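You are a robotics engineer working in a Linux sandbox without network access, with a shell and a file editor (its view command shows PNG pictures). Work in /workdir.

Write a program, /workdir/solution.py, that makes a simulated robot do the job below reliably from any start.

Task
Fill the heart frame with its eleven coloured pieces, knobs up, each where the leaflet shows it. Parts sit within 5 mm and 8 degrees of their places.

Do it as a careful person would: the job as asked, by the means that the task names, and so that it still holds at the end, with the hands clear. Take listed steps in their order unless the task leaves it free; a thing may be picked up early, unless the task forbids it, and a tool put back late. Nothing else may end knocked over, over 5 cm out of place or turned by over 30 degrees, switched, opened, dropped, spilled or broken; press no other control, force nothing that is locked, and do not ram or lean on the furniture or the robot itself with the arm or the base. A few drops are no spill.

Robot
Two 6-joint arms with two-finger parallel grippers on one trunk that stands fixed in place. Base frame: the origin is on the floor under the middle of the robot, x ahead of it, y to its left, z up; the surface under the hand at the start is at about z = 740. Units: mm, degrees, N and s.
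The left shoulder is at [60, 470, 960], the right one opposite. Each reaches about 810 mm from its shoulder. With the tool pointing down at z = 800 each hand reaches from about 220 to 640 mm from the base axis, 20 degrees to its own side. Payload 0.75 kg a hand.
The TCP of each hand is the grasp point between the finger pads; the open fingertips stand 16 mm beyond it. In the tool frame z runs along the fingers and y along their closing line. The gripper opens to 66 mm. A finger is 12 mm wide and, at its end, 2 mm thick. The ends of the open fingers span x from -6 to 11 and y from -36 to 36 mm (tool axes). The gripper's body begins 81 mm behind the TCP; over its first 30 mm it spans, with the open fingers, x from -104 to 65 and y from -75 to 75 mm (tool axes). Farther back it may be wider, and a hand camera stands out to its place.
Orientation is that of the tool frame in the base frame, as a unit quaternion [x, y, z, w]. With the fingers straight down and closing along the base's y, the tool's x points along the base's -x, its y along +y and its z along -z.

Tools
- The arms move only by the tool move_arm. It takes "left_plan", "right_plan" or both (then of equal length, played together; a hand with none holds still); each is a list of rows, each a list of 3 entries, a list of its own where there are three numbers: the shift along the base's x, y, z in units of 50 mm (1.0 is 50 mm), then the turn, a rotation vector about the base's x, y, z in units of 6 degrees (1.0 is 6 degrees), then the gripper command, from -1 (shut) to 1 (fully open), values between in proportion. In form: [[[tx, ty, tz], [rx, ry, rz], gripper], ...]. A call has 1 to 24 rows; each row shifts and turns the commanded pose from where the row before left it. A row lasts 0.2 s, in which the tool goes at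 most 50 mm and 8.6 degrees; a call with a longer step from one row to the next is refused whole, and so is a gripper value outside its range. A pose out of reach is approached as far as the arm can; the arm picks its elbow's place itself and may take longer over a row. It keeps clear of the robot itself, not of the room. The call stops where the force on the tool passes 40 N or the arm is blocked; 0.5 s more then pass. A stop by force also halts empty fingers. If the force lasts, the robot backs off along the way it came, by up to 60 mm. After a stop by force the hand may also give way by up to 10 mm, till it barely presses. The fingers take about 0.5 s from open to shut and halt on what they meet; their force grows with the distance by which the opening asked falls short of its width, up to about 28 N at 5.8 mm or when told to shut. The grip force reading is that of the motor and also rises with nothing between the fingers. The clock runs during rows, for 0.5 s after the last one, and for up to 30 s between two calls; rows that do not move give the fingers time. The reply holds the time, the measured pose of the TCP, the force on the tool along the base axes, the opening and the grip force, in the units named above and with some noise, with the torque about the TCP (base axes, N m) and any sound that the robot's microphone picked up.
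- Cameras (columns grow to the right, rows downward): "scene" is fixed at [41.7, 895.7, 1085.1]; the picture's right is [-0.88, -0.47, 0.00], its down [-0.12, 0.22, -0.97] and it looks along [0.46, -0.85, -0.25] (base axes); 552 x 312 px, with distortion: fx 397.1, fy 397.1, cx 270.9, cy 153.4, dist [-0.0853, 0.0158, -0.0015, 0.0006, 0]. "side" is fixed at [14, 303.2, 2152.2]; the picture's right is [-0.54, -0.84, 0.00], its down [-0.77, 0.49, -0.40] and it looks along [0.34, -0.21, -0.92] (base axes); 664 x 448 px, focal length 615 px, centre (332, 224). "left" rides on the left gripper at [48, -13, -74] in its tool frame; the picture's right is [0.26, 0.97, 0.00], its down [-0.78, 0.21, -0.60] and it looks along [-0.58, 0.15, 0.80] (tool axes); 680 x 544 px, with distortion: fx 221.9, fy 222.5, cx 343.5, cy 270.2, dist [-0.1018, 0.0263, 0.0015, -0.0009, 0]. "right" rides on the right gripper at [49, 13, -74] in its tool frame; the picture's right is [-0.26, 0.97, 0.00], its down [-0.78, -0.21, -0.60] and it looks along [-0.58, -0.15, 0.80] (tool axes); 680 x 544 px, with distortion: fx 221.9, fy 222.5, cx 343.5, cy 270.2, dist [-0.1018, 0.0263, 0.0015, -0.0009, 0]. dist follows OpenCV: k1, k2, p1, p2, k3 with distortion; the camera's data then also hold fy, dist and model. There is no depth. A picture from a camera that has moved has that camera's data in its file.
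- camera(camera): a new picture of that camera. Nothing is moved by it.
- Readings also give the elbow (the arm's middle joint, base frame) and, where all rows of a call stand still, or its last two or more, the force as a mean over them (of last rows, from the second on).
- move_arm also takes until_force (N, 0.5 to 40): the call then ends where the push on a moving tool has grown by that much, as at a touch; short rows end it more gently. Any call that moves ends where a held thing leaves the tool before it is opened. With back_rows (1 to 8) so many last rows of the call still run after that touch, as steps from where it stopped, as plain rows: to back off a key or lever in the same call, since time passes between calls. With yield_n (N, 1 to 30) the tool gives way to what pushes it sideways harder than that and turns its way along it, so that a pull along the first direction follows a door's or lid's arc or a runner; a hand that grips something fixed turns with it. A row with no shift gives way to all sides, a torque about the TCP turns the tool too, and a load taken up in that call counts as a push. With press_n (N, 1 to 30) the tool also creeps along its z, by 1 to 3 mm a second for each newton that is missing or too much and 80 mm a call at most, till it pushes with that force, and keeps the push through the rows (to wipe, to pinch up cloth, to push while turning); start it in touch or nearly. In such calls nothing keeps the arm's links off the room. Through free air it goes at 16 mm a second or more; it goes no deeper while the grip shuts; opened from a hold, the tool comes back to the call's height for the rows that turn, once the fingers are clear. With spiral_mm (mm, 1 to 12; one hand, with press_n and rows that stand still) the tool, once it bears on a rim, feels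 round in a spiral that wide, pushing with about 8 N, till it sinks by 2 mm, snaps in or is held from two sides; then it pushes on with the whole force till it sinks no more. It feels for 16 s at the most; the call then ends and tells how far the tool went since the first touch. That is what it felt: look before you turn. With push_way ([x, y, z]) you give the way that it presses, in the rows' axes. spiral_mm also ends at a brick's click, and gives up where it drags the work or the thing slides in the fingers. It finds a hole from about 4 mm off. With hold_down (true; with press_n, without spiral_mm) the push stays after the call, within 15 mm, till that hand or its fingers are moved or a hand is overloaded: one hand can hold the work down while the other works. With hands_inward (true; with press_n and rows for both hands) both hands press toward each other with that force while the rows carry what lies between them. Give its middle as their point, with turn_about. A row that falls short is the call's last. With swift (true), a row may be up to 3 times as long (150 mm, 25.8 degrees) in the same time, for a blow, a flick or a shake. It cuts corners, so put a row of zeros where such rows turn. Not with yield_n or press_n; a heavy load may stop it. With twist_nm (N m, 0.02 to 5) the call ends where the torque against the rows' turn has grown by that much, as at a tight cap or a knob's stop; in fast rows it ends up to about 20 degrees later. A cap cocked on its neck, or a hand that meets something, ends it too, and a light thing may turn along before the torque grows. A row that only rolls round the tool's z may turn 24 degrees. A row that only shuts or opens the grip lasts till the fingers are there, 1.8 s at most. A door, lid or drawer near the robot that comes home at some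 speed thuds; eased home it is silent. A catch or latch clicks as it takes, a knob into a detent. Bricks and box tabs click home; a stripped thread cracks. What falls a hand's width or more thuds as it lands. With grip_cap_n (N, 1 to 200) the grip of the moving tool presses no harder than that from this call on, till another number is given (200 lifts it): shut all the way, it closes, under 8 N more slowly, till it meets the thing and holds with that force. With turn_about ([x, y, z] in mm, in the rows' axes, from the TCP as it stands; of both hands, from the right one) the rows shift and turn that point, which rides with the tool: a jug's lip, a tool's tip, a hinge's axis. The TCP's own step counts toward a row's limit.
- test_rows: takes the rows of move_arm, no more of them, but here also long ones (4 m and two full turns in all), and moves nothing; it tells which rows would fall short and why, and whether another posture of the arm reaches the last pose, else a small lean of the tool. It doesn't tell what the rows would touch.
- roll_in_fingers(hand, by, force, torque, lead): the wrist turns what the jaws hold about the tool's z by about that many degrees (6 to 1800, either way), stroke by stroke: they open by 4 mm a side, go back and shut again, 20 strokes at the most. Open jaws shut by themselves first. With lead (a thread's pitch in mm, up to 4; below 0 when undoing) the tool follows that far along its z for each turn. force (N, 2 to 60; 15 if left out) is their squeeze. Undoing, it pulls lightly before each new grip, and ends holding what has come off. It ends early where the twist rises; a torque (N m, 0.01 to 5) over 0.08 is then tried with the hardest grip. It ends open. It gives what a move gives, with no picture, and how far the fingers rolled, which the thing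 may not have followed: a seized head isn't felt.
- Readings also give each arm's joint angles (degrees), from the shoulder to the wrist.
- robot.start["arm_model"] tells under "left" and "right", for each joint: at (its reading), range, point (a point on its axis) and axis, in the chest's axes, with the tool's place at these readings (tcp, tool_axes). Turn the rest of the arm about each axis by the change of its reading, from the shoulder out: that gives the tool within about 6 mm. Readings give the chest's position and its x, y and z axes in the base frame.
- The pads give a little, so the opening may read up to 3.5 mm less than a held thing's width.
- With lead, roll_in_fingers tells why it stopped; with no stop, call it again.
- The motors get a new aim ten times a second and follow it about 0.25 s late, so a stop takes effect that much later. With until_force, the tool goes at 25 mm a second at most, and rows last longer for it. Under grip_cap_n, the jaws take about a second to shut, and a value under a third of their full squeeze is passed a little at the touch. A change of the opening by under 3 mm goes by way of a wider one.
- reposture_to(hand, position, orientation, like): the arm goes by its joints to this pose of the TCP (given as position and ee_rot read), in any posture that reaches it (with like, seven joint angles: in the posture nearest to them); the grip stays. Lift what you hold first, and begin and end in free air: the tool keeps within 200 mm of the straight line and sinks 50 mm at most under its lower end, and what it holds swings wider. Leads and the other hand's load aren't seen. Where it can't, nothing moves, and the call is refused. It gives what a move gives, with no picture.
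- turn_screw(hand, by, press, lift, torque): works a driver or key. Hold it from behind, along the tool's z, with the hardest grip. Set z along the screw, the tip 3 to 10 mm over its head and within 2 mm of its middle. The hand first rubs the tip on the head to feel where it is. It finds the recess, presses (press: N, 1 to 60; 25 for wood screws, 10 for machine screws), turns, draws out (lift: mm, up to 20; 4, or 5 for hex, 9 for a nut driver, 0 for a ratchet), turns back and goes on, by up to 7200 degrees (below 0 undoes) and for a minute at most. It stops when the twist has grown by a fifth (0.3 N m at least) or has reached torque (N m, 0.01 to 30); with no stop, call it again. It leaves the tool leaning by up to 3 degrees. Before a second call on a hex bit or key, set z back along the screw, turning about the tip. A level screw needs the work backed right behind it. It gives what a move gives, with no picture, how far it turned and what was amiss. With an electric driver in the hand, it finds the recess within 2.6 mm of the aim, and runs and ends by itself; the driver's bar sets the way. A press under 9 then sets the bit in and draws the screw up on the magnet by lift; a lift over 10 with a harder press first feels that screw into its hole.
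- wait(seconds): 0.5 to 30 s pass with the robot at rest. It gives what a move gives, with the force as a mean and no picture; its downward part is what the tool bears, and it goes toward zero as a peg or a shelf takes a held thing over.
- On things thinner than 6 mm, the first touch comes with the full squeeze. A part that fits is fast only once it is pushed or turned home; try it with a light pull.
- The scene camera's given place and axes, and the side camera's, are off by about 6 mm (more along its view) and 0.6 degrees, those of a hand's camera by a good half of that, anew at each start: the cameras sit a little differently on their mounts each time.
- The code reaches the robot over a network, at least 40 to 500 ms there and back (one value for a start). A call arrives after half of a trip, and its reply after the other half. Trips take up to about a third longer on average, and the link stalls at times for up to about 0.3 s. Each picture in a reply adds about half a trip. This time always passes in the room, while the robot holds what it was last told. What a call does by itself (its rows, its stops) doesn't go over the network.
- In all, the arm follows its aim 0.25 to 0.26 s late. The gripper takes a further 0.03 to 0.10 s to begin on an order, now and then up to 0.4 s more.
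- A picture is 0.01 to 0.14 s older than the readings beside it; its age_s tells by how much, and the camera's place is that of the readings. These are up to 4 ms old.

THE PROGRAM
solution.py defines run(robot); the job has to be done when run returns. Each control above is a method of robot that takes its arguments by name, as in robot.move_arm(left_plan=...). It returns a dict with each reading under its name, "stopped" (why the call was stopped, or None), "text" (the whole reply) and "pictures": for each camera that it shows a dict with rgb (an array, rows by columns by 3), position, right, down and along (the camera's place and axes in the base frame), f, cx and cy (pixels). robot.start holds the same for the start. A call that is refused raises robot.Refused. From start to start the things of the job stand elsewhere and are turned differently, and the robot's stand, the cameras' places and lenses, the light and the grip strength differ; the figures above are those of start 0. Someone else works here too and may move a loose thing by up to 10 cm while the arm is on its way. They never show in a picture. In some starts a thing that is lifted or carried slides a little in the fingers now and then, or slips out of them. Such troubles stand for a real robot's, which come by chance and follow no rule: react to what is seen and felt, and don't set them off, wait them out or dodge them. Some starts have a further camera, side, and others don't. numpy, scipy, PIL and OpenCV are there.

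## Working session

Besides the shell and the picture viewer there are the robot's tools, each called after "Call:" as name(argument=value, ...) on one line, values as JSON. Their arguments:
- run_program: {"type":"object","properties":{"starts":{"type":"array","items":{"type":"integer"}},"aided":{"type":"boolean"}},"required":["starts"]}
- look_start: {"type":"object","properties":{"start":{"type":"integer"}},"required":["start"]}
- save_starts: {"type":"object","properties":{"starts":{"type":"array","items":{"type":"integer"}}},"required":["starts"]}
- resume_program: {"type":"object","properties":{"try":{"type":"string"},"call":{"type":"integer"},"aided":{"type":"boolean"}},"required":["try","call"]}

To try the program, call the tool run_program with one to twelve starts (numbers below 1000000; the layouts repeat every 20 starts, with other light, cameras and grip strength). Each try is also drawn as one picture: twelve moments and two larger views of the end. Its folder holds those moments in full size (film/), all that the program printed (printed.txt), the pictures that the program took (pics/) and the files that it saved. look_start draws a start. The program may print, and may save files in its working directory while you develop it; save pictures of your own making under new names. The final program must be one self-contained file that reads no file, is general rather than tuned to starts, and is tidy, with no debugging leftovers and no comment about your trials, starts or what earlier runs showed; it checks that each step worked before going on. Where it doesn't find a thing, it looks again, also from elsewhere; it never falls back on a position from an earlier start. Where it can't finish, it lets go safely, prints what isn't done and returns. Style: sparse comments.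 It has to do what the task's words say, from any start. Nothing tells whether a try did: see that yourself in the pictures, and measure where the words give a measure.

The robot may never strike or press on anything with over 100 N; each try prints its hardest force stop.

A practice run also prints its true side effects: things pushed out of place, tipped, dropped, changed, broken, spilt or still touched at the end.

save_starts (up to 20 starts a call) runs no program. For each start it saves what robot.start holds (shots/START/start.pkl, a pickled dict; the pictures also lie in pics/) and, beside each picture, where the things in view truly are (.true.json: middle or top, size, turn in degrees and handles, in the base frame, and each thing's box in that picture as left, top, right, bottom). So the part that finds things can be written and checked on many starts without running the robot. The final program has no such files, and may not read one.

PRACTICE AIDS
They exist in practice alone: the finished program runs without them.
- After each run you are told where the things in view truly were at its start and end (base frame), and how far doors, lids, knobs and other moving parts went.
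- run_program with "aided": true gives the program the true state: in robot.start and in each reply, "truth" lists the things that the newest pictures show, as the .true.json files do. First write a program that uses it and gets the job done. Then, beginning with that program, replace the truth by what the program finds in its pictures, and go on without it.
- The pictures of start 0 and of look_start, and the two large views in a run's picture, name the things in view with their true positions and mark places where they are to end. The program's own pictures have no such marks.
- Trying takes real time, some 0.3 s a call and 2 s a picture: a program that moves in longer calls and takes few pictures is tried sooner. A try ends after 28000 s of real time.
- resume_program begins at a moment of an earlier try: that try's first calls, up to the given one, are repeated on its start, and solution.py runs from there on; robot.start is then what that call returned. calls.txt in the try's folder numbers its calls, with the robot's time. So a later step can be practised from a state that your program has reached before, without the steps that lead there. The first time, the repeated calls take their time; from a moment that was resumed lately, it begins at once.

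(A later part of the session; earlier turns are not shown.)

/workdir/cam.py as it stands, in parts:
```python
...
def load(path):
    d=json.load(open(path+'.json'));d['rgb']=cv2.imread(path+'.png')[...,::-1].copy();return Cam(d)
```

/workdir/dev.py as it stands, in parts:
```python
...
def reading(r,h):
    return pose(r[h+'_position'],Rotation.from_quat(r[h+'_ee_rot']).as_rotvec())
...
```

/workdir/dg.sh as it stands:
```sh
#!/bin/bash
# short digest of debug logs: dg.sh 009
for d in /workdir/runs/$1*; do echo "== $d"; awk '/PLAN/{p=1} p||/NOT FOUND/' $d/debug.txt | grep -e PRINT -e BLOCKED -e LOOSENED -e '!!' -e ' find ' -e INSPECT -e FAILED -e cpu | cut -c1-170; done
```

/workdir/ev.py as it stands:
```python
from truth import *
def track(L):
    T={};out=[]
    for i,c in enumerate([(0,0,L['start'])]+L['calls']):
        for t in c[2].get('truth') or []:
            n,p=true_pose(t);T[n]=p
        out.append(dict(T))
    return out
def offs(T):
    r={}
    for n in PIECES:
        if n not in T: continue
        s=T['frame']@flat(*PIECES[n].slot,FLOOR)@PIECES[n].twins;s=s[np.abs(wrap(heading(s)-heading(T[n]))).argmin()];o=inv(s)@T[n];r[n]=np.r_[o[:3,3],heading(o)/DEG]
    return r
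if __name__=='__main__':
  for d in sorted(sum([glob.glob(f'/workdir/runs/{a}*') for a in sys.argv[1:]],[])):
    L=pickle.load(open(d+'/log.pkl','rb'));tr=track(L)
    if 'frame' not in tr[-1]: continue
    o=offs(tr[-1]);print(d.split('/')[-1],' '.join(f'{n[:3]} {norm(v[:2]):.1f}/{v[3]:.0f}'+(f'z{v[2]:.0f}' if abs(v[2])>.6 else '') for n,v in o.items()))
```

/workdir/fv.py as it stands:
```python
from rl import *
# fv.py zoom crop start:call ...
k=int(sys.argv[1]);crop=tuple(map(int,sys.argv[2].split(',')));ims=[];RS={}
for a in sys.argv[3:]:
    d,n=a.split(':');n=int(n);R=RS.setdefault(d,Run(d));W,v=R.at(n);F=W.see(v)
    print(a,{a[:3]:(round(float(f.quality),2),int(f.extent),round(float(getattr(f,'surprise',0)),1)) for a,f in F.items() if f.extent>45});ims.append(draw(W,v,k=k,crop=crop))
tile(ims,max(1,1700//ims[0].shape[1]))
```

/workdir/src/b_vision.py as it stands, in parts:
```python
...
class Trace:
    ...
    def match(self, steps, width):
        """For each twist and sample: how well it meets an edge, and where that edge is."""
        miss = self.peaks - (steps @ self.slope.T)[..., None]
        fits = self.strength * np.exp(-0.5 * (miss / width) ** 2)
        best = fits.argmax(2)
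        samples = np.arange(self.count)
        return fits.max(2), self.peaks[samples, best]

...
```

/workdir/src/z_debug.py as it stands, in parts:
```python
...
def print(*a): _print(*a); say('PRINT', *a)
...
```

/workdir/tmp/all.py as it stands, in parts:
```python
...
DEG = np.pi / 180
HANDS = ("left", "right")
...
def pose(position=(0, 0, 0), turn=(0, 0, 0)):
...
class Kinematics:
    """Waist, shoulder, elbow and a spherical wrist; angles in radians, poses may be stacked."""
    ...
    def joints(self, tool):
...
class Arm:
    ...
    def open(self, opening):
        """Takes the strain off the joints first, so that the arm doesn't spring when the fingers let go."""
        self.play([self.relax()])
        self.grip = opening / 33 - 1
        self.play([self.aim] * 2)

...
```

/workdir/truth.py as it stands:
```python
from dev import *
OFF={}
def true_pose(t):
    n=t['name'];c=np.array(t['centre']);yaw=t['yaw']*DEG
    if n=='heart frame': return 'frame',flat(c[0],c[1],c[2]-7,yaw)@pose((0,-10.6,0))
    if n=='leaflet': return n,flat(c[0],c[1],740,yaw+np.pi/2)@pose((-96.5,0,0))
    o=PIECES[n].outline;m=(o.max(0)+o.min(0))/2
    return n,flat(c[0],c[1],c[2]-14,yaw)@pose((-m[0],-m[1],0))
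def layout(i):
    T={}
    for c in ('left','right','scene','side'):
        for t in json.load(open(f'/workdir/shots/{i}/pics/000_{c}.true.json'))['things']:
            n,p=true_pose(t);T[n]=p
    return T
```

Call:
run_program(starts=[44,25,26,27,28,29,30,31], aided=true)

```text
start 44: the program ran to its end; ended at 632 s after 455 calls; force stops 0; side effects: none; picture: runs/009_start44/film.png
truly, at the start (base frame, mm): heart frame middle [442.0, 37.0, 747.0], turned -92.0 degrees; red square middle [578.0, -203.0, 754.0], turned 98.0 degrees; yellow triangle middle [359.0, 280.0, 754.0], turned -24.0 degrees; blue rhomboid middle [408.0, 397.0, 754.0], turned -10.0 degrees; white triangle middle [473.0, -283.0, 754.0], turned -126.0 degrees; green triangle middle [611.0, 175.0, 754.0], turned -116.0 degrees; purple triangle middle [434.0, -176.0, 754.0], turned 89.0 degrees; orange quadrant middle [595.0, 353.0, 754.0], turned 90.0 degrees; teal wedge middle [453.0, 533.0, 754.0], turned 156.0 degrees; pink wedge middle [643.0, -350.0, 754.0], turned 179.0 degrees; black quadrant middle [497.0, 255.0, 754.0], turned -84.0 degrees; brown quadrant middle [354.0, -157.0, 754.0], turned -24.0 degrees
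truly, at the end (base frame, mm): heart frame middle [442.0, 37.0, 747.0], turned -92.0 degrees; red square middle [390.0, 39.0, 760.0], turned 88.0 degrees; yellow triangle middle [410.0, -4.0, 760.0], turned -91.0 degrees; blue rhomboid middle [450.0, 15.0, 760.0], turned -91.0 degrees; white triangle middle [491.0, 34.0, 760.0], turned -91.0 degrees; green triangle middle [412.0, 79.0, 760.0], turned -91.0 degrees; purple triangle middle [452.0, 78.0, 760.0], turned -92.0 degrees; orange quadrant middle [470.0, -34.0, 760.0], turned -92.0 degrees; teal wedge middle [500.0, -27.0, 760.0], turned -91.0 degrees; pink wedge middle [501.0, 16.0, 760.0], turned -91.0 degrees; black quadrant middle [502.0, 77.0, 760.0], turned -92.0 degrees; brown quadrant middle [473.0, 106.0, 760.0], turned -92.0 degrees
All eleven pieces are in place.

start 25: the program ran to its end; ended at 600 s after 444 calls; force stops 0; side effects: none; picture: runs/009_start25/film.png
truly, at the start (base frame, mm): heart frame middle [412.0, 7.0, 747.0], turned -87.0 degrees; red square middle [541.0, -307.0, 754.0], turned -153.0 degrees; yellow triangle middle [306.0, 209.0, 754.0], turned 23.0 degrees; blue rhomboid middle [444.0, 453.0, 754.0], turned -70.0 degrees; white triangle middle [401.0, -366.0, 754.0], turned 39.0 degrees; green triangle middle [536.0, 213.0, 754.0], turned -50.0 degrees; purple triangle middle [409.0, -224.0, 754.0], turned 85.0 degrees; orange quadrant middle [574.0, 383.0, 754.0], turned 7.0 degrees; teal wedge middle [364.0, 323.0, 754.0], turned -30.0 degrees; pink wedge middle [563.0, -181.0, 754.0], turned -46.0 degrees; black quadrant middle [422.0, 225.0, 754.0], turned -103.0 degrees; brown quadrant middle [315.0, -232.0, 754.0], turned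 -42.0 degrees; leaflet middle [736.0, 10.0, 873.0], turned -85.0 degrees
truly, at the end (base frame, mm): heart frame middle [412.0, 7.0, 747.0], turned -87.0 degrees; red square middle [359.0, 4.0, 760.0], turned 93.0 degrees; yellow triangle middle [383.0, -36.0, 760.0], turned -87.0 degrees; blue rhomboid middle [422.0, -11.0, 760.0], turned -86.0 degrees; white triangle middle [461.0, 10.0, 760.0], turned -86.0 degrees; green triangle middle [378.0, 46.0, 760.0], turned -87.0 degrees; purple triangle middle [418.0, 50.0, 760.0], turned -87.0 degrees; orange quadrant middle [445.0, -61.0, 760.0], turned -87.0 degrees; teal wedge middle [475.0, -52.0, 760.0], turned -88.0 degrees; pink wedge middle [472.0, -11.0, 760.0], turned -86.0 degrees; black quadrant middle [469.0, 50.0, 760.0], turned -86.0 degrees; brown quadrant middle [437.0, 79.0, 760.0], turned -86.0 degrees
red square: it isn't where it was
All eleven pieces are in place.

start 26: the program ran to its end; ended at 706 s after 454 calls; force stops 0; side effects: none; picture: runs/009_start26/film.png
truly, at the start (base frame, mm): heart frame middle [370.0, -33.0, 747.0], turned -91.0 degrees; red square middle [494.0, -466.0, 754.0], turned 77.0 degrees; yellow triangle middle [294.0, 134.0, 754.0], turned -3.0 degrees; blue rhomboid middle [427.0, 344.0, 754.0], turned 71.0 degrees; white triangle middle [428.0, -202.0, 754.0], turned 171.0 degrees; green triangle middle [485.0, 198.0, 754.0], turned -90.0 degrees; purple triangle middle [412.0, -310.0, 754.0], turned -176.0 degrees; orange quadrant middle [580.0, 316.0, 754.0], turned 150.0 degrees; teal wedge middle [339.0, 317.0, 754.0], turned 38.0 degrees; pink wedge middle [582.0, -291.0, 754.0], turned -41.0 degrees; black quadrant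 middle [388.0, 158.0, 754.0], turned -85.0 degrees; brown quadrant middle [283.0, -262.0, 754.0], turned -70.0 degrees; leaflet middle [674.0, 34.0, 873.0], turned -87.0 degrees
truly, at the end (base frame, mm): heart frame middle [370.0, -33.0, 747.0], turned -91.0 degrees; red square middle [317.0, -32.0, 760.0], turned 89.0 degrees; yellow triangle middle [338.0, -74.0, 760.0], turned -91.0 degrees; blue rhomboid middle [378.0, -55.0, 760.0], turned 89.0 degrees; white triangle middle [419.0, -32.0, 760.0], turned -92.0 degrees; green triangle middle [338.0, 8.0, 760.0], turned -91.0 degrees; purple triangle middle [378.0, 7.0, 760.0], turned -91.0 degrees; orange quadrant middle [398.0, -104.0, 760.0], turned -92.0 degrees; teal wedge middle [428.0, -97.0, 760.0], turned -92.0 degrees; pink wedge middle [430.0, -55.0, 760.0], turned -92.0 degrees; black quadrant middle [430.0, 6.0, 760.0], turned -91.0 degrees; brown quadrant middle [401.0, 37.0, 760.0], turned -90.0 degrees
All eleven pieces are in place.

start 27: the program ran to its end; ended at 856 s after 518 calls; force stops 0; side effects: none; picture: runs/009_start27/film.png
truly, at the start (base frame, mm): heart frame middle [445.0, 45.0, 747.0], turned -92.0 degrees; red square middle [498.0, -303.0, 754.0], turned 72.0 degrees; yellow triangle middle [373.0, 241.0, 754.0], turned -6.0 degrees; blue rhomboid middle [529.0, 472.0, 754.0], turned -10.0 degrees; white triangle middle [602.0, -252.0, 754.0], turned -106.0 degrees; green triangle middle [571.0, 258.0, 754.0], turned -64.0 degrees; purple triangle middle [404.0, -175.0, 754.0], turned 102.0 degrees; orange quadrant middle [679.0, 334.0, 754.0], turned 157.0 degrees; teal wedge middle [377.0, 418.0, 754.0], turned -76.0 degrees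; pink wedge middle [525.0, -138.0, 754.0], turned 64.0 degrees; black quadrant middle [478.0, 225.0, 754.0], turned 0.0 degrees; brown quadrant middle [373.0, -311.0, 754.0], turned 62.0 degrees
truly, at the end (base frame, mm): heart frame middle [445.0, 45.0, 747.0], turned -92.0 degrees; red square middle [393.0, 47.0, 760.0], turned 88.0 degrees; yellow triangle middle [412.0, 6.0, 760.0], turned -92.0 degrees; blue rhomboid middle [453.0, 26.0, 760.0], turned -92.0 degrees; white triangle middle [497.0, 41.0, 760.0], turned -91.0 degrees; green triangle middle [415.0, 87.0, 760.0], turned -92.0 degrees; purple triangle middle [455.0, 86.0, 760.0], turned -93.0 degrees; orange quadrant middle [473.0, -27.0, 760.0], turned -92.0 degrees; teal wedge middle [503.0, -20.0, 760.0], turned -91.0 degrees; pink wedge middle [505.0, 20.0, 760.0], turned -91.0 degrees; black quadrant middle [506.0, 85.0, 760.0], turned -93.0 degrees; brown quadrant middle [478.0, 114.0, 760.0], turned -93.0 degrees
All eleven pieces are in place.

start 28: the program ran to its end; ended at 584 s after 387 calls; force stops 0; side effects: none; picture: runs/009_start28/film.png
truly, at the start (base frame, mm): heart frame middle [447.0, 9.0, 747.0], turned 96.0 degrees; red square middle [443.0, -408.0, 754.0], turned 39.0 degrees; yellow triangle middle [309.0, 230.0, 754.0], turned 11.0 degrees; blue rhomboid middle [404.0, 321.0, 754.0], turned 0.0 degrees; white triangle middle [426.0, -197.0, 754.0], turned 83.0 degrees; green triangle middle [541.0, 262.0, 754.0], turned -151.0 degrees; purple triangle middle [553.0, -341.0, 754.0], turned -81.0 degrees; orange quadrant middle [520.0, 401.0, 754.0], turned 95.0 degrees; teal wedge middle [394.0, 464.0, 754.0], turned 142.0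 degrees; pink wedge middle [499.0, -191.0, 754.0], turned 16.0 degrees; black quadrant middle [435.0, 209.0, 754.0], turned -115.0 degrees; brown quadrant middle [302.0, -253.0, 754.0], turned -26.0 degrees
truly, at the end (base frame, mm): heart frame middle [447.0, 9.0, 747.0], turned 96.0 degrees; red square middle [499.0, 15.0, 760.0], turned 6.0 degrees; yellow triangle middle [475.0, 53.0, 760.0], turned 96.0 degrees; blue rhomboid middle [437.0, 28.0, 760.0], turned -84.0 degrees; white triangle middle [398.0, 4.0, 760.0], turned 94.0 degrees; green triangle middle [483.0, -28.0, 760.0], turned 96.0 degrees; purple triangle middle [444.0, -32.0, 760.0], turned 96.0 degrees; orange quadrant middle [412.0, 75.0, 760.0], turned 96.0 degrees; teal wedge middle [382.0, 66.0, 760.0], turned 95.0 degrees; pink wedge middle [387.0, 25.0, 760.0], turned 94.0 degrees; black quadrant middle [393.0, -39.0, 760.0], turned 97.0 degrees; brown quadrant middle [426.0, -63.0, 760.0], turned 97.0 degrees
All eleven pieces are in place.

start 29: the program ran to its end; ended at 628 s after 424 calls; force stops 0; side effects: none; picture: runs/009_start29/film.png
truly, at the start (base frame, mm): heart frame middle [457.0, -41.0, 747.0], turned -98.0 degrees; red square middle [633.0, -391.0, 754.0], turned -108.0 degrees; yellow triangle middle [325.0, 164.0, 754.0], turned 23.0 degrees; blue rhomboid middle [382.0, 394.0, 754.0], turned -6.0 degrees; white triangle middle [444.0, -429.0, 754.0], turned -128.0 degrees; green triangle middle [543.0, 170.0, 754.0], turned 160.0 degrees; purple triangle middle [477.0, -296.0, 754.0], turned -171.0 degrees; orange quadrant middle [680.0, 310.0, 754.0], turned 177.0 degrees; teal wedge middle [335.0, 286.0, 754.0], turned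 -49.0 degrees; pink wedge middle [294.0, -370.0, 754.0], turned 4.0 degrees; black quadrant middle [429.0, 160.0, 754.0], turned -106.0 degrees; brown quadrant middle [377.0, -264.0, 754.0], turned -5.0 degrees; leaflet middle [711.0, -22.0, 873.0], turned -89.0 degrees
truly, at the end (base frame, mm): heart frame middle [457.0, -41.0, 747.0], turned -98.0 degrees; red square middle [405.0, -34.0, 760.0], turned -98.0 degrees; yellow triangle middle [419.0, -76.0, 760.0], turned -99.0 degrees; blue rhomboid middle [463.0, -61.0, 760.0], turned -99.0 degrees; white triangle middle [505.0, -49.0, 760.0], turned -99.0 degrees; green triangle middle [431.0, 5.0, 760.0], turned -99.0 degrees; purple triangle middle [472.0, 0.0, 760.0], turned -99.0 degrees; orange quadrant middle [476.0, -114.0, 760.0], turned -99.0 degrees; teal wedge middle [507.0, -111.0, 760.0], turned -99.0 degrees; pink wedge middle [514.0, -70.0, 760.0], turned -99.0 degrees; black quadrant middle [522.0, -10.0, 760.0], turned -102.0 degrees; brown quadrant middle [499.0, 24.0, 760.0], turned -101.0 degrees
All eleven pieces are in place.

start 30: the program ran to its end; ended at 681 s after 450 calls; force stops 0; side effects: none; picture: runs/009_start30/film.png
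truly, at the start (base frame, mm): heart frame middle [514.0, -98.0, 747.0], turned -97.0 degrees; red square middle [662.0, -480.0, 754.0], turned 115.0 degrees; yellow triangle middle [379.0, 126.0, 754.0], turned -141.0 degrees; blue rhomboid middle [384.0, 362.0, 754.0], turned 172.0 degrees; white triangle middle [547.0, -549.0, 754.0], turned 136.0 degrees; green triangle middle [630.0, 115.0, 754.0], turned 28.0 degrees; purple triangle middle [475.0, -300.0, 754.0], turned 108.0 degrees; orange quadrant middle [648.0, 302.0, 754.0], turned 154.0 degrees; teal wedge middle [504.0, 268.0, 754.0], turned -110.0 degrees; pink wedge middle [568.0, -311.0, 754.0], turned 1.0 degrees; black quadrant middle [480.0, 140.0, 754.0], turned -82.0 degrees; brown quadrant middle [370.0, -312.0, 754.0], turned -45.0 degrees
truly, at the end (base frame, mm): heart frame middle [514.0, -98.0, 747.0], turned -97.0 degrees; red square middle [462.0, -92.0, 760.0], turned 83.0 degrees; yellow triangle middle [477.0, -134.0, 760.0], turned -97.0 degrees; blue rhomboid middle [520.0, -118.0, 760.0], turned 83.0 degrees; white triangle middle [563.0, -106.0, 760.0], turned -98.0 degrees; green triangle middle [487.0, -54.0, 760.0], turned -97.0 degrees; purple triangle middle [528.0, -58.0, 760.0], turned -98.0 degrees; orange quadrant middle [534.0, -171.0, 760.0], turned -98.0 degrees; teal wedge middle [566.0, -168.0, 760.0], turned -98.0 degrees; pink wedge middle [572.0, -127.0, 760.0], turned -98.0 degrees; black quadrant middle [577.0, -64.0, 760.0], turned -97.0 degrees; brown quadrant middle [552.0, -32.0, 760.0], turned -97.0 degrees
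All eleven pieces are in place.

start 31: the program ran to its end; ended at 775 s after 511 calls; force stops 0; side effects: none; picture: runs/009_start31/film.png
truly, at the start (base frame, mm): heart frame middle [455.0, -92.0, 747.0], turned 7.0 degrees; red square middle [523.0, -525.0, 754.0], turned -165.0 degrees; yellow triangle middle [332.0, 104.0, 754.0], turned -170.0 degrees; blue rhomboid middle [546.0, 350.0, 754.0], turned 143.0 degrees; white triangle middle [314.0, -457.0, 754.0], turned 99.0 degrees; green triangle middle [517.0, 143.0, 754.0], turned -104.0 degrees; purple triangle middle [413.0, -283.0, 754.0], turned 80.0 degrees; orange quadrant middle [666.0, 203.0, 754.0], turned 168.0 degrees; teal wedge middle [438.0, 246.0, 754.0], turned 167.0 degrees; pink wedge middle [525.0, -372.0, 754.0], turned -118.0 degrees; black quadrant middle [353.0, 194.0, 754.0], turned 95.0 degrees; brown quadrant middle [305.0, -303.0, 754.0], turned 157.0 degrees; leaflet middle [730.0, -81.0, 873.0], turned -86.0 degrees
truly, at the end (base frame, mm): heart frame middle [456.0, -93.0, 747.0], turned 7.0 degrees; red square middle [462.0, -145.0, 760.0], turned -173.0 degrees; yellow triangle middle [500.0, -120.0, 760.0], turned 7.0 degrees; blue rhomboid middle [476.0, -81.0, 760.0], turned -173.0 degrees; white triangle middle [451.0, -43.0, 760.0], turned 7.0 degrees; green triangle middle [419.0, -130.0, 760.0], turned 7.0 degrees; purple triangle middle [415.0, -90.0, 760.0], turned 7.0 degrees; orange quadrant middle [522.0, -54.0, 760.0], turned 6.0 degrees; teal wedge middle [511.0, -26.0, 760.0], turned 6.0 degrees; pink wedge middle [470.0, -30.0, 760.0], turned 8.0 degrees; black quadrant middle [407.0, -41.0, 760.0], turned 8.0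 degrees; brown quadrant middle [383.0, -73.0, 760.0], turned 8.0 degrees
blue rhomboid: it isn't where it was
   !! 347 stopped in row 15 (right hand): the held thing left the tool; the commanded pose is now the measured one
orange quadrant: the right arm was stopped: stopped in row 15 (right hand): the held thing left the tool; the commanded pose is now the measured one
All eleven pieces are in place.
```

```bash
cd /workdir && python3 ev.py 009 && ./dg.sh 009
```

```text
009_start25 red 1.5/-0 gre 1.0/0 yel 0.5/0 pur 2.2/0 blu 2.2/1 whi 1.8/1 bro 1.8/1 ora 1.1/0 bla 1.0/1 tea 0.9/-1 pin 0.8/1
009_start26 red 1.4/0 gre 1.8/-0 yel 0.6/-0 pur 2.7/-0 blu 2.0/0 whi 2.7/-1 bro 0.8/1 ora 1.3/-1 bla 1.0/-0 tea 1.8/-1 pin 0.7/-1
009_start27 red 0.5/-0 gre 0.5/0 yel 1.1/0 pur 1.3/-1 blu 2.2/0 whi 2.6/1 bro 0.3/-1 ora 0.9/0 bla 1.0/-1 tea 1.5/1 pin 2.5/1
009_start28 red 0.9/0 gre 1.0/0 yel 1.5/0 pur 2.6/0 blu 2.0/0 whi 1.6/-2 bro 2.2/1 ora 2.6/0 bla 1.4/1 tea 2.4/-1 pin 2.6/-2
009_start29 red 0.9/-0 gre 1.4/-1 yel 2.0/-1 pur 1.9/-1 blu 1.9/-1 whi 2.4/-1 bro 2.4/-3 ora 1.6/-1 bla 1.7/-4 tea 1.1/-1 pin 0.7/-1
009_start30 red 0.8/-0 gre 1.3/-0 yel 1.5/-0 pur 0.9/-1 blu 2.1/-0 whi 2.2/-1 bro 0.7/-0 ora 1.8/-1 bla 1.2/-0 tea 1.9/-1 pin 1.7/-1
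009_start31 red 0.8/0 gre 1.2/0 yel 1.3/0 pur 2.0/0 blu 0.9/0 whi 1.3/0 bro 1.8/1 ora 0.2/-1 bla 2.4/1 tea 1.5/-1 pin 1.5/1
009_start44 red 0.5/-0 gre 0.4/1 yel 1.1/1 pur 1.3/0 blu 1.7/1 whi 2.2/1 bro 1.8/0 ora 0.1/0 bla 1.4/0 tea 0.6/1 pin 1.8/1
== /workdir/runs/009_start25
[20 58s] find red square 20 [ 494.6 -347.3  740.   112.3    0. ]
[20 58s] PRINT red square: it isn't where it was
[22 60s] find red square 22 [ 483.2 -358.1  740.  -157.6    0. ]
[36 81s]   LOOSENED red square
[82 133s]   LOOSENED green triangle
[123 186s] find purple triangle 123 NOT FOUND
[215 303s] find white triangle 215 NOT FOUND
[288 397s]   lower 3 BLOCKED [ 4.3  2.6  3.2 -0.1  0.9] [-2.9, 2.8, 7.5]
[298 406s]   lower 3 BLOCKED [1.9 2.6 3.6 0.  0.8] [-4.0, 4.6, 7.2]
[310 417s]   LOOSENED black quadrant
[315 422s] find black quadrant 315 [467.9  51.4 751.9 -85.9   4.2]
[410 539s]   LOOSENED black quadrant
[413 548s] INSPECT red 1.1 gre 0.8 yel 1.0 pur 0.6 blu 1.4 whi 1.5 bro 0.9 ora 1.5 bla! 7.1 tea 1.4 pin 1.2
[443 595s] INSPECT red 1.0 gre 0.8 yel 0.9 pur 0.7 blu 1.5 whi 1.5 bro 1.1 ora 1.5 bla 1.4 tea 1.2 pin 0.9
[444 600s] PRINT All eleven pieces are in place.
[444 600s] cpu 69 bands [array([1.2, 8.8, 4.3, 1.2, 1.9, 1.2]), array([0.7, 8.6, 3.2, 1.3, 1.5, 1. ])]
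== /workdir/runs/009_start26
[95 165s] find yellow triangle 95 NOT FOUND
[95 165s]   LOOSENED yellow triangle
[194 305s] find blue rhomboid 194 NOT FOUND
[199 317s] find white triangle 199 NOT FOUND
[262 415s] find orange quadrant 262 NOT FOUND
[285 457s] find orange quadrant 285 NOT FOUND
[341 542s]   lower 3 BLOCKED [0.9 1.  2.7 0.2 0.4] [-7.8, 8.7, 5.3]
[342 542s]   LOOSENED black quadrant
[353 554s]   LOOSENED black quadrant
[358 561s] find black quadrant 358 [434.4  14.3 754.4 -90.6   5.3]
[370 580s]   LOOSENED black quadrant
[453 700s] INSPECT red 1.5 gre 1.6 yel 1.2 pur 1.2 blu 1.8 whi 2.2 bro 1.1 ora 1.1 bla 1.0 tea 1.8 pin 1.1
[454 706s] PRINT All eleven pieces are in place.
[454 706s] cpu 69 bands [array([1.2, 8.7, 2.8, 1.5, 1.5, 1.7]), array([1.5, 8.3, 3.3, 0.8, 1.9, 1. ])]
== /workdir/runs/009_start27
[83 157s] find yellow triangle 83 NOT FOUND
[200 346s] find white triangle 200 NOT FOUND
[202 349s] find white triangle 202 NOT FOUND
[368 610s] find teal wedge 368 NOT FOUND
[401 665s] find pink wedge 401 NOT FOUND
[403 668s] find pink wedge 403 NOT FOUND
[422 706s] find pink wedge 422 NOT FOUND
[450 748s]   LOOSENED white triangle
[450 748s] INSPECT red 1.5 gre 1.3 yel 1.0 pur 0.8 blu 2.0 whi! 9.3 bro 1.1 ora 0.8 bla 1.4 tea 1.4 pin 1.3
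[471 782s]   LOOSENED white triangle
[480 795s]   lower 3 BLOCKED [ 0.6  3.5  2.7 -0.2  0.8] [-1.5, 0.4, 5.1]
[517 851s] INSPECT red 1.6 gre 1.4 yel 1.2 pur 1.0 blu 2.7 whi 2.0 bro 1.0 ora 0.9 bla 1.2 tea 1.5 pin 2.2
[518 856s] PRINT All eleven pieces are in place.
[518 856s] cpu 75 bands [array([1.1, 9.4, 3.5, 0.9, 1.6, 1. ]), array([1.1, 8.2, 2.3, 1.7, 2.4, 1.3])]
== /workdir/runs/009_start28
[86 150s] find yellow triangle 86 NOT FOUND
[215 326s] find white triangle 215 NOT FOUND
[247 376s] find orange quadrant 247 NOT FOUND
[297 444s]   lower 3 BLOCKED [-3.  -1.8  3.6  0.3  1. ] [2.1, -2.0, 6.1]
[298 444s]   LOOSENED black quadrant
[380 557s] find pink wedge 380 NOT FOUND
[386 578s] INSPECT red 0.7 gre 1.4 yel 1.3 pur 2.1 blu 2.4 whi 1.4 bro 1.9 ora 2.6 bla 2.2 tea 1.9 pin 1.7
[387 584s] PRINT All eleven pieces are in place.
[387 584s] cpu 62 bands [array([1.2, 7.9, 3.4, 1.1, 1.7, 0.8]), array([1.5, 8.7, 3.3, 1.2, 1.9, 0.8])]
== /workdir/runs/009_start29
[334 500s]   LOOSENED black quadrant
[394 583s] find pink wedge 394 NOT FOUND
[423 623s] INSPECT red 1.5 gre 1.1 yel 1.5 pur 1.6 blu 1.4 whi 2.3 bro 2.2 ora 0.8 bla 2.4 tea 1.2 pin 1.6
[424 628s] PRINT All eleven pieces are in place.
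[424 628s] cpu 65 bands [array([1.6, 8.8, 4.2, 0.8, 2. , 1.3]), array([1.5, 8.4, 3.8, 1.7, 1.7, 2. ])]
== /workdir/runs/009_start30
[107 181s] find yellow triangle 107 NOT FOUND
[136 217s] find purple triangle 136 NOT FOUND
[138 219s] find purple triangle 138 NOT FOUND
[421 637s] find pink wedge 421 NOT FOUND
[423 639s] find pink wedge 423 NOT FOUND
[449 676s] INSPECT red 1.3 gre 1.4 yel 1.5 pur 1.1 blu 1.8 whi 1.8 bro 0.7 ora 1.5 bla 1.8 tea 1.0 pin 1.4
[450 681s] PRINT All eleven pieces are in place.
[450 681s] cpu 70 bands [array([1. , 8.9, 2.9, 1.6, 2.2, 2.2]), array([1. , 9.5, 3.5, 1.1, 2.4, 1.3])]
== /workdir/runs/009_start31
[51 106s] find green triangle 51 NOT FOUND
[53 108s] find green triangle 53 NOT FOUND
[97 170s]   lower 3 BLOCKED [ 2.4 -4.7 10.1 -0.   1.4] [-5.3, 9.1, 2.5]
[98 170s]   LOOSENED green triangle
[135 225s] find yellow triangle 135 NOT FOUND
[137 227s] find yellow triangle 137 NOT FOUND
[188 306s] find purple triangle 188 NOT FOUND
[252 390s] PRINT blue rhomboid: it isn't where it was
[255 401s] find blue rhomboid 255 [ 470.1  -74.8  745.1 -168.4    0.8]
[259 408s] find white triangle 259 NOT FOUND
[347 544s] PRINT    !! 347 stopped in row 15 (right hand): the held thing left the tool; the commanded pose is now the measured one
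[347 544s] PRINT orange quadrant: the right arm was stopped: stopped in row 15 (right hand): the held thing left the tool; the commanded pose is now the measured one
[352 549s] find orange quadrant 352 [305.2  -1.  735.  169.1   0.5]
[406 629s]   lower 3 BLOCKED [ 1.8 -3.7  4.8  0.4  1.2] [-2.6, 6.6, 6.2]
[430 658s] find teal wedge 430 NOT FOUND
[432 660s] find teal wedge 432 NOT FOUND
[464 709s] find pink wedge 464 NOT FOUND
[466 711s] find pink wedge 466 NOT FOUND
[479 731s]   lower 3 BLOCKED [ 0.7  0.9  3.5 -0.3  0.1] [-7.8, -9.1, 11.9]
[508 764s]   LOOSENED pink wedge
[510 770s] INSPECT red 0.9 gre 1.3 yel 1.4 pur 1.7 blu 2.3 whi 1.6 bro 1.1 ora 1.3 bla 1.1 tea 2.3 pin 2.8
[511 775s] PRINT All eleven pieces are in place.
[511 775s] cpu 75 bands [array([1.4, 9. , 3.2, 0.9, 1.4, 1. ]), array([1. , 8.5, 3.5, 1.2, 1.7, 1.4])]
== /workdir/runs/009_start44
[60 108s] find green triangle 60 NOT FOUND
[91 142s] find yellow triangle 91 NOT FOUND
[122 183s] find purple triangle 122 NOT FOUND
[124 185s] find purple triangle 124 NOT FOUND
[221 309s] find white triangle 221 NOT FOUND
[352 495s] find black quadrant 352 [508.9  75.7 749.2 -92.    3.3]
[381 528s] find teal wedge 381 NOT FOUND
[383 530s] find teal wedge 383 NOT FOUND
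[416 574s] find pink wedge 416 NOT FOUND
[454 627s] INSPECT red 0.9 gre 1.0 yel 1.1 pur 1.7 blu 1.4 whi 1.8 bro 1.1 ora 0.7 bla 0.5 tea 1.1 pin 1.5
[455 632s] PRINT All eleven pieces are in place.
[455 632s] cpu 69 bands [array([1.2, 9.2, 3.4, 1. , 1.5, 1.4]), array([1.3, 9.2, 2.6, 1.3, 1.8, 1.6])]
```

```bash
cd /workdir && cat > tl.py <<'EOF'
from ev import *
import re
# tl.py start a b : debug lines with the truth beside them
d=sorted(glob.glob(f'/workdir/runs/*_start{sys.argv[1]}'))[-1];L=pickle.load(open(d+'/log.pkl','rb'));tr=track(L);a,b=map(int,sys.argv[2:4]);cur=None
np.set_printoptions(precision=1)
for l in open(d+'/debug.txt'):
    m=re.match(r'\[(\d+) ',l)
    if not m: continue
    n=int(m[1])
    if 'PLAN' in l: cur=' '.join(l.split()[3:5])
    if a<=n<=b:
        l=l.rstrip()
        if ' see ' in l:
            t=[t for t in L['calls'][n-1][2]['truth'] if t['name']==cur]
            head,_,tail=l.partition('|');l=' '.join(w for w in head.split() if w[:3] in (cur[:3],'fra','see') or w[0]=='[' or '!' in w or len(w)==1)+' |'+tail
            if t: l+=f"  TRUE {offs(tr[n])[cur]} tilt {t[0]['tilt']}"
        print(re.sub(r' +',' ',l))
EOF
python3 tl.py 25 270 345
```

```text
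[271 see l fra90 ora87 | TRUE [-0.5 -1. 0. 0. ] tilt 0
[271 373s] DONE orange quadrant [ 0. -0.9 0.3 0.2 0. ]
[271 373s] PLAN black quadrant left lean -10 final from [ 419.9 224.6 740. -102.7 0. ]
[273 see l fra95 bla91 | TRUE [-174.6 -38.3 -6. -16. ] tilt 0
[275 see l fra92 bla90 | TRUE [-174.6 -38.3 -6. -16. ] tilt 0
[275 381s] align 0 [-0.2 -0.2 -3.4 -0. 0.3 -0.1] -> [-0.2 -0.2 -3.4 -0. 0.3 -0.1]
[276 382s] align 0 [ 0.1 0.4 -0.6 0.1 -0.3 0.1] -> [ 0.1 0.4 -0.6 0.1 -0.3 0.1]
[281 see l fra80 bla94 | bla off [-175.4 -37.5 41.7 -16.6 0.4] held [-2.2 0.1 30. ] TRUE [-175.7 -39.3 42. -16. ] tilt 0
[283 see l fra94 bla93 | bla off [-1.6 -2.1 41.2 -0.3 0.3] held [-2.2 0.1 30. ] TRUE [-2. -2.2 41. 0. ] tilt 0
[285 see l fra92 bla94 | bla off [ 0.3 2. 13.7 -0.1 0. ] held [-2.2 0.1 29.9] TRUE [-0.8 1.8 14. 0. ] tilt 0
[285 392s] align 0 [-0.5 0.5 -0.2 -0. -0. 0.1] -> [-0.5 0.5 -0.2 -0. -0. 0.1]
[288 397s] lower 3 BLOCKED [ 4.3 2.6 3.2 -0.1 0.9] [-2.9, 2.8, 7.5]
[289 see l fra92 bla81 | bla off [3.8 4.1 7.2 0.4 1.1] held [-2.2 -0. 29.8] TRUE [3.2 3.5 7. 1. ] tilt 2
[291 see l fra91 bla91 | bla off [-1.2 0.6 8.7 0.5 0.7] held [-2.3 -0. 29.6] TRUE [-2. -0.2 9. 1. ] tilt 1
[295 403s] align 4 [ 0.7 -0.6 4.8 -0.7 -0.3 -0.5] -> [-0.8 -0.4 -1.2 -0. 0.1 0. ]
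[298 406s] lower 3 BLOCKED [1.9 2.6 3.6 0. 0.8] [-4.0, 4.6, 7.2]
[299 see l fra89 bla89 | bla off [1.1 3.8 7.7 0.2 0.7] held [-2.4 0. 29.5] TRUE [0.1 2.7 8. 1. ] tilt 1
[301 see l fra93 bla90 | bla off [ 0.3 1.3 13.1 0.3 0.2] held [-2.4 0.1 29.5] TRUE [-1. 0.8 13. 1. ] tilt 1
[305 412s] align 4 [-0.9 0.7 0.4 0.1 0.2 -0.3] -> [-1.6 0.7 -1.4 0.1 0.3 -0. ]
[307 415s] lower 2 OK [ 0.1 0.2 -0.8 0.1 0.1] [-2.9, 1.6, 0.2]
[309 417s] lower 2 OK [ 0.5 0.6 0.4 -0.1 0. ] [-2.6, 1.4, 1.9]
[310 417s] LOOSENED black quadrant
[310 see l fra91 bla79 | bla off [1.2 1. 3. 0.4 1.1] held [-1.5 -0.3 26.9] TRUE [ 0.1 -0.3 0. 0. ] tilt 0
[315 422s] find black quadrant 315 [467.9 51.4 751.9 -85.9 4.2]
[315 see l fra91 bla89 | TRUE [ 0.1 -0.3 0. 0. ] tilt 0
[315 422s] PLAN black quadrant left lean 10 final from [468.2 51.9 752.1 -85.9 4.2]
[317 see l fra87 bro!57 bla91 | TRUE [ 0.1 -0.3 0. 0. ] tilt 0
[319 see l fra86 bro!50 bla88 | TRUE [ 0.1 -0.3 0. 0. ] tilt 0
[320 431s] align 1 [-1.3 0.4 -6. 0.4 0.4 0.1] -> [ 0.7 0. -1.1 0.1 -0.2 -0. ]
[321 432s] align 0 [-0.7 -0.7 -1.2 -0.1 0. -0. ] -> [-0.7 -0.7 -1.2 -0.1 0. -0. ]
[326 see l fra87 bla85(s4) bro!51 | bla off [-1.1 -1.8 34.9 0.3 4.4] held [ 6.5 -0. 34.9] TRUE [-1. -1.2 34. 0. ] tilt 3
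[328 see l fra84 bla90 bro!44 | bla off [ 0.9 0.4 43.5 -0.1 0.3] held [ 6.3 0. 35.4] TRUE [ 0.1 -0.3 43. 0. ] tilt 1
[330 see l fra86 bla91 bro!54 | bla off [-0.3 1.2 17.5 0.3 0.6] held [ 6.2 0.1 35.6] TRUE [-0.9 0.8 17. 0. ] tilt 1
[331 442s] align 1 [-0. -0.1 -4. 0.4 0.5 0.2] -> [ 0.5 -0.5 -0.8 -0.1 0.1 -0.3]
[332 444s] lower 1 OK [ 0.4 -0.2 -0.6 0.1 0.4] [-5.9, 5.7, 1.3]
[334 446s] lower 2 OK [ 0.8 1.4 0.6 -0.1 0.1] [1.0, -0.8, 10.7]
[335 see l fra76 bro!41 bla87 | bla off [ 0.3 1. 0.5 -0.2 0.3] held [ 6.4 0.2 35.5] TRUE [ 0.1 -0.3 0. 0. ] tilt 0
[339 see l fra89 bro!56 bla89 | TRUE [0.1 0.7 0. 0. ] tilt 0
[339 450s] DONE black quadrant [ 0.1 1.4 0.3 -0.4 0. ]
[339 450s] PLAN teal wedge left lean -30 final from [352.6 329.1 740. -29.8 0. ]
[342 see l tea77 fra73 | TRUE [-381.2 -98.6 -6. 57. ] tilt 0
[344 see l tea80 fra86 blu!14 | TRUE [-381.2 -98.6 -6. 57. ] tilt 0
[345 459s] align 1 [ 0.5 -0.5 -0.3 -0.2 -0. 0.9] -> [-1.2 -0.5 -1.5 0.1 0.5 -0.1]
```

```bash
cd /workdir && python3 tl.py 25 28 48; echo; python3 tl.py 25 74 90; echo; python3 tl.py 31 84 112
```

```text
[29 72s] align 1 [-0.5 -0.7 -1.7 -0.1 -0. -0.1] -> [-0.3 -0.6 -0.8 -0.2 0.2 -0.2]
[34 see r red81 fra73 | red off [-104.8 368.6 42.8 18.8 1.1] held [ 2.4 -0.1 30.2] TRUE [-107.4 369.4 43. 19. ] tilt 1
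[36 81s] LOOSENED red square
[36 see r fra87 red87 | red off [ 0.1 0.9 39.9 -2.6 1.1] held [ 2.7 -0.2 34.5] TRUE [-0.2 1.5 39. -2. ] tilt 1
[38 see r fra87 red85 | red off [ 0.2 -3.6 16. 0.2 0.6] held [ 2.7 -0.1 34.7] TRUE [-0.5 -3.5 15. -0. ] tilt 2
[40 85s] align 2 [-1.4 -0.3 -2.5 0.6 0.1 -0.2] -> [-0.2 0.1 -0.1 0.4 -0.3 0.3]
[41 see r fra87 red86 | red off [ 0.1 -2.9 13.6 0.1 1. ] held [ 2.7 -0.1 34.9] TRUE [-0.4 -2.5 13. -0. ] tilt 2
[45 90s] align 4 [-0.6 -0.1 -0.1 1. 0.2 -0.1] -> [ 0.7 1.4 3.4 0.5 -0.1 -0.1]
[46 91s] lower 1 OK [ 0.1 0.1 -0.4 0.1 0. ] [0.6, 1.3, -0.2]

[77 129s] align 4 [-1.9 0.5 -2.8 0.2 0. -0. ] -> [-0.2 0.5 -0. 0.2 0. -0.4]
[78 see l fra83 gre91 | gre off [ 0.5 2.3 13.3 0.3 0.1] held [ 2.3 0.1 29.1] TRUE [ 0.3 2.1 13. 1. ] tilt 0
[78 129s] align 0 [-0.3 0.2 0.2 0.1 -0. -0.3] -> [-0.3 0.2 0.2 0.1 -0. -0.3]
[79 130s] lower 1 OK [-0.6 0.9 -1.4 0.1 0.5] [0.1, 0.7, 1.7]
[81 133s] lower 1 OK [-0.1 2.3 0.2 0.4 0.4] [1.1, -2.2, 5.6]
[82 133s] LOOSENED green triangle
[82 see l fra83 gre89 | gre off [-1.9 0.1 3. -0. 2.7] held [ 4. -0.4 26. ] TRUE [ 0.3 -0.9 0. 0. ] tilt 0
[87 see l fra90 gre90 | TRUE [ 0.3 -0.9 0. 0. ] tilt 0
[87 138s] DONE green triangle [-1.4 -0.6 0.2 -0.1 0.1]
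[87 138s] PLAN yellow triangle left lean 10 final from [296.2 214.3 740. 23.2 0. ]
[90 see l fra88 yel87 | TRUE [-254.6 -73.3 -6. 110. ] tilt 0

[84 see l gre85 fra77 | gre off [ 72.1 260.4 39. -87.2 0.3] held [18.1 0.1 28. ] TRUE [ 69.8 261.7 39. -87. ] tilt 0
[86 see l fra80 gre81 | gre off [-6.3 -1.5 38.3 0.4 0.6] held [18.3 0.1 27.9] TRUE [-6.3 -0.5 38. 1. ] tilt 1
[88 see l fra78 gre83 | gre off [ 1.2 1.1 12.3 0.6 0.2] held [18.3 0.1 28. ] TRUE [ 1. 1.6 12. 1. ] tilt 1
[92 161s] align 4 [-0.8 0.5 1.2 0.2 -0.1 -0.6] -> [-3.3 2.9 -9.4 0.4 0.4 -0.1]
[93 163s] lower 1 OK [-0.6 1.5 -5. -0.1 0.1] [-0.1, 0.8, 1.3]
[97 170s] lower 3 BLOCKED [ 2.4 -4.7 10.1 -0. 1.4] [-5.3, 9.1, 2.5]
[98 170s] LOOSENED green triangle
[98 see l fra70 gre82 | gre off [ 3.1 -8.9 11.2 4.4 0.6] held [19.2 0.3 27.8] TRUE [ 2.5 -8.7 11. 3. ] tilt 3
[102 see l fra85 gre85 | TRUE [ 1. -10.5 10. 6. ] tilt 2
[102 174s] PLAN green triangle right lean 0 final from [ 415.9 -129.8 756.9 12.3 1.8]
[106 see r fra91 gre91 | TRUE [ 1. -10.5 10. 6. ] tilt 2
[108 see r fra92 gre88 | TRUE [ 1. -10.5 10. 6. ] tilt 2
[108 188s] align 0 [ 0.3 -0.9 -1. 0.4 0.3 -0.2] -> [ 0.3 -0.9 -1. 0.4 0.3 -0.2]
[109 190s] align 0 [-0.3 -0.6 -0.6 -0.3 0.2 0.3] -> [-0.3 -0.6 -0.6 -0.3 0.2 0.3]
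```

```bash
cd /workdir && cat > raw.py <<'EOF'
from ev import *
d=sorted(glob.glob(f'/workdir/runs/*_start{sys.argv[1]}'))[-1];L=pickle.load(open(d+'/log.pkl','rb'));a,b=map(int,sys.argv[2:4])
K={h:Kinematics(L['start'],h) for h in HANDS};aim={h:reading(L['start'],h) for h in HANDS};prev={}
np.set_printoptions(precision=2)
for i,(k,kw,r) in enumerate(L['calls'],1):
    if k!='move_arm': continue
    h=list(kw)[0][:-5];a0=aim[h]
    for s,t,g in kw[h+'_plan']:
        A=aim[h].copy();A[:3,3]+=50*np.array(s);A[:3,:3]=pose(turn=np.array(t)*6*DEG)[:3,:3]@A[:3,:3];aim[h]=A
    R=reading(r,h)
    if r['stopped']: aim[h]=R
    if a<=i<=b:
        print(i,h[0],len(kw[h+'_plan']),'cmd',(aim[h]-a0)[:3,3].round(1),'got',(R-prev[h])[:3,3].round(1),'dq cmd',(K[h].joints(aim[h])-K[h].joints(a0))/DEG,'got',(K[h].joints(R)-K[h].joints(prev[h]))/DEG,'F',r[h+'_contact_force'], r[h+'_joint angles'] if i==a else '')
    prev[h]=R
EOF
python3 raw.py 31 87 97; python3 raw.py 25 284 298; python3 fv.py 3 230,110,480,300 25:82 25:310 25:78 25:335
```

```text
87 l 5 cmd [  7.9   3.3 -26. ] got [  7.3   2.9 -24.5] dq cmd [ 0.75  2.43  0.21 -0.3  -2.76  1.37] got [ 0.75  2.51 -0.25 -0.64 -2.24  1.69] F [2.2, -2.2, 0.8] [58.8, 65.4, 0.0, 36.5, 3.2, 45.9, -4.3]
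89 l 2 cmd [-1.  -5.7 14.4] got [ 2.2 -3.1 13.1] dq cmd [-0.38  0.2  -2.99  0.38  2.22  0.33] got [-0.07 -0.07 -2.22  0.52  1.72  0.09] F [-5.1, 8.5, -0.1] 
90 l 3 cmd [ -2.5   2.2 -13.7] got [-2.9 -0.4 -9.7] dq cmd [ 0.01  0.65  1.05 -0.49 -0.87  0.2 ] got [-0.18  0.77  0.19 -0.21 -0.55  0.05] F [-0.9, 2.5, 1.2] 
91 l 2 cmd [ 2.3  3.4 -1.7] got [ 0.1  2.9 -4.8] dq cmd [ 0.32  0.01  0.11 -0.05  0.44  0.06] got [ 0.26  0.4  -0.18 -0.58  0.7   0.49] F [-4.3, 5.3, 0.5] 
92 l 2 cmd [ 0.8 -7.1 24.7] got [ 2.9 -4.  12.1] dq cmd [-0.33 -1.96  0.08  0.4  -0.62 -0.45] got [-0.1  -0.04 -1.88  0.67  0.81 -0.45] F [2.4, -4.3, -1.1] 
93 l 7 cmd [ -3.5   4.  -34.8] got [ -3.7   3.8 -24.1] dq cmd [-0.03  2.86  0.26 -0.26 -1.18  0.32] got [-0.08  0.49  3.48 -0.23 -3.36  0.3 ] F [-0.1, 0.8, 1.3] 
94 l 5 cmd [ 1.1 -5.7  4. ] got [ 1.6 -3.7  6.1] dq cmd [-0.22  2.13 -4.97  0.34  2.52 -0.6 ] got [-0.1   1.64 -4.59  0.4   3.18 -0.39] F [-6.2, 11.1, 1.0] 
95 l 3 cmd [ 0.2 -1.4 -2.7] got [ 0.1 -7.6  9.2] dq cmd [-0.    0.39 -0.12 -0.19 -0.69 -0.  ] got [-0.26 -0.01 -1.03 -0.28 -0.91 -0.02] F [-1.0, 2.5, 1.4] 
96 l 6 cmd [ 1.1  5.3 -7.5] got [ 1.4  2.5 -4. ] dq cmd [ 0.26  0.17  0.68  0.19  0.3  -0.  ] got [ 0.19  0.34 -0.12  0.06  0.33 -0.39] F [-1.2, 0.7, 4.5] 
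97 l 5 cmd [-2.3 -2.8 -0.7] got [ 0.2 -0.7  0.2] dq cmd [-0.26  0.17 -0.06 -0.1  -0.53  0.29] got [-0.01 -0.15  0.39 -0.06 -0.6   0.37] F [-5.3, 9.1, 2.5] 
284 l 5 cmd [  6.1  -0.7 -26.6] got [  4.2  -1.3 -27.4] dq cmd [ 0.37  2.84 -0.11 -0.42 -3.45  0.85] got [ 0.16  3.24 -0.81 -0.12 -2.51  0.48] F [-4.2, 4.7, 1.2] [42.9, 53.7, 0.0, 57.1, 9.0, 59.6, 126.8]
286 l 4 cmd [ -4.4   2.5 -16.1] got [ 1.2 -1.9 -6.2] dq cmd [-0.14  0.91  1.37 -0.05 -1.48  0.21] got [-0.01  0.5   0.39 -0.32 -1.67  0.15] F [-0.6, 0.1, 7.1] 
287 l 3 cmd [-0.4 -0.3 -1.6] got [ 0.6 -0.9 -0.5] dq cmd [-0.12  0.15  0.01  0.24 -0.16  0.03] got [-0.06  0.12 -0.11  0.09 -0.26  0.  ] F [0.5, -0.7, 11.3] 
288 l 4 cmd [ 1.7  1.7 -1.5] got [ 0.2 -0.3  0.1] dq cmd [ 0.23  0.15  0.01 -0.02 -0.16  0.03] got [-0.    0.09 -0.19 -0.01  0.12  0.15] F [-2.9, 2.8, 7.5] 
290 l 3 cmd [ 3.7 -3.8 33.8] got [-3.9  4.   1.5] dq cmd [ 0.01 -2.84 -1.04  0.13  2.48  0.13] got [ 0.01 -0.15 -0.23  0.27  2.11  0.03] F [1.5, -0.8, -3.4] 
292 l 2 cmd [ 0.  -0.7  0.7] got [ 2.3 -1.5  5.1] dq cmd [ 0.09 -0.35  0.67 -0.58 -0.82  0.78] got [ 0.11 -0.69  0.49 -0.32 -0.9   0.39] F [4.8, -3.7, -2.7] 
293 l 2 cmd [-4.8  1.7 -9.5] got [-2.1  2.2 -2.4] dq cmd [-0.26  0.88 -0.05  0.34  0.69  0.06] got [-0.06  0.02  0.34  0.3   0.32  0.3 ] F [4.3, -2.4, -2.1] 
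294 l 2 cmd [ 6.5 -3.5 14.4] got [ 0.8 -1.4  5.1] dq cmd [ 0.28 -0.9  -0.84 -0.4  -0.06  0.14] got [ 0.09 -0.31 -0.36 -0.43  0.4   0.52] F [3.3, -2.9, -2.7] 
295 l 2 cmd [ -5.8   5.  -23.2] got [ 0.7  0.9 -1.9] dq cmd [-0.12  1.75  0.91  0.29 -0.57 -0.38] got [ 0.03  0.11  0.16  0.26 -0.31 -0.37] F [-1.4, 0.5, 0.0] 
296 l 4 cmd [ -1.3  -1.4 -10.9] got [ 1.4 -1.3 -7. ] dq cmd [-0.12  1.06  0.13 -0.39 -1.14  0.5 ] got [ 0.01  0.76 -0.02 -0.15 -1.19  0.13] F [1.3, 0.7, 5.4] 
297 l 3 cmd [ 0.  -0.  -1.5] got [0.1 0.  0. ] dq cmd [ 0.    0.15  0.01 -0.02 -0.16  0.03] got [ 0.05 -0.06  0.14 -0.17 -0.17  0.15] F [-0.8, 1.2, 5.6] 
298 l 3 cmd [ 0.4  0.5 -1.6] got [ 0.3 -0.5  0. ] dq cmd [ 0.    0.15  0.01  0.22 -0.16 -0.09] got [-0.01  0.06 -0.1  -0.01 -0.06  0.07] F [-4.0, 4.6, 7.2] 
25:82 {'fra': (0.83, 557, 0.4), 'gre': (0.89, 151, 1.8), 'pin': (0.8, 117, 0.7)}
25:310 {'fra': (0.91, 552, 0.6), 'whi': (0.81, 431, 3.7), 'bla': (0.79, 280, 1.4), 'blu': (0.9, 492, 2.1), 'pur': (0.93, 274, 1.1), 'bro': (0.94, 71, 0.9), 'gre': (0.93, 239, 1.5), 'yel': (0.91, 319, 3.0), 'red': (0.93, 494, 0.9), 'lea': (0.96, 203, 0.7)}
25:78 {'fra': (0.83, 636, 0.5), 'gre': (0.91, 110, 0.5), 'pin': (0.82, 93, 0.8)}
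25:335 {'fra': (0.76, 452, 1.0), 'bro': (0.41, 459, 1.8), 'pur': (0.68, 424, 1.1), 'gre': (0.9, 276, 1.1), 'bla': (0.87, 211, 1.5), 'whi': (0.71, 63, 1.8), 'blu': (0.89, 401, 1.1), 'red': (0.84, 272, 0.9), 'yel': (0.89, 331, 2.3), 'ora': (0.9, 91, 0.1), 'lea': (0.81, 285, 0.8)}
```

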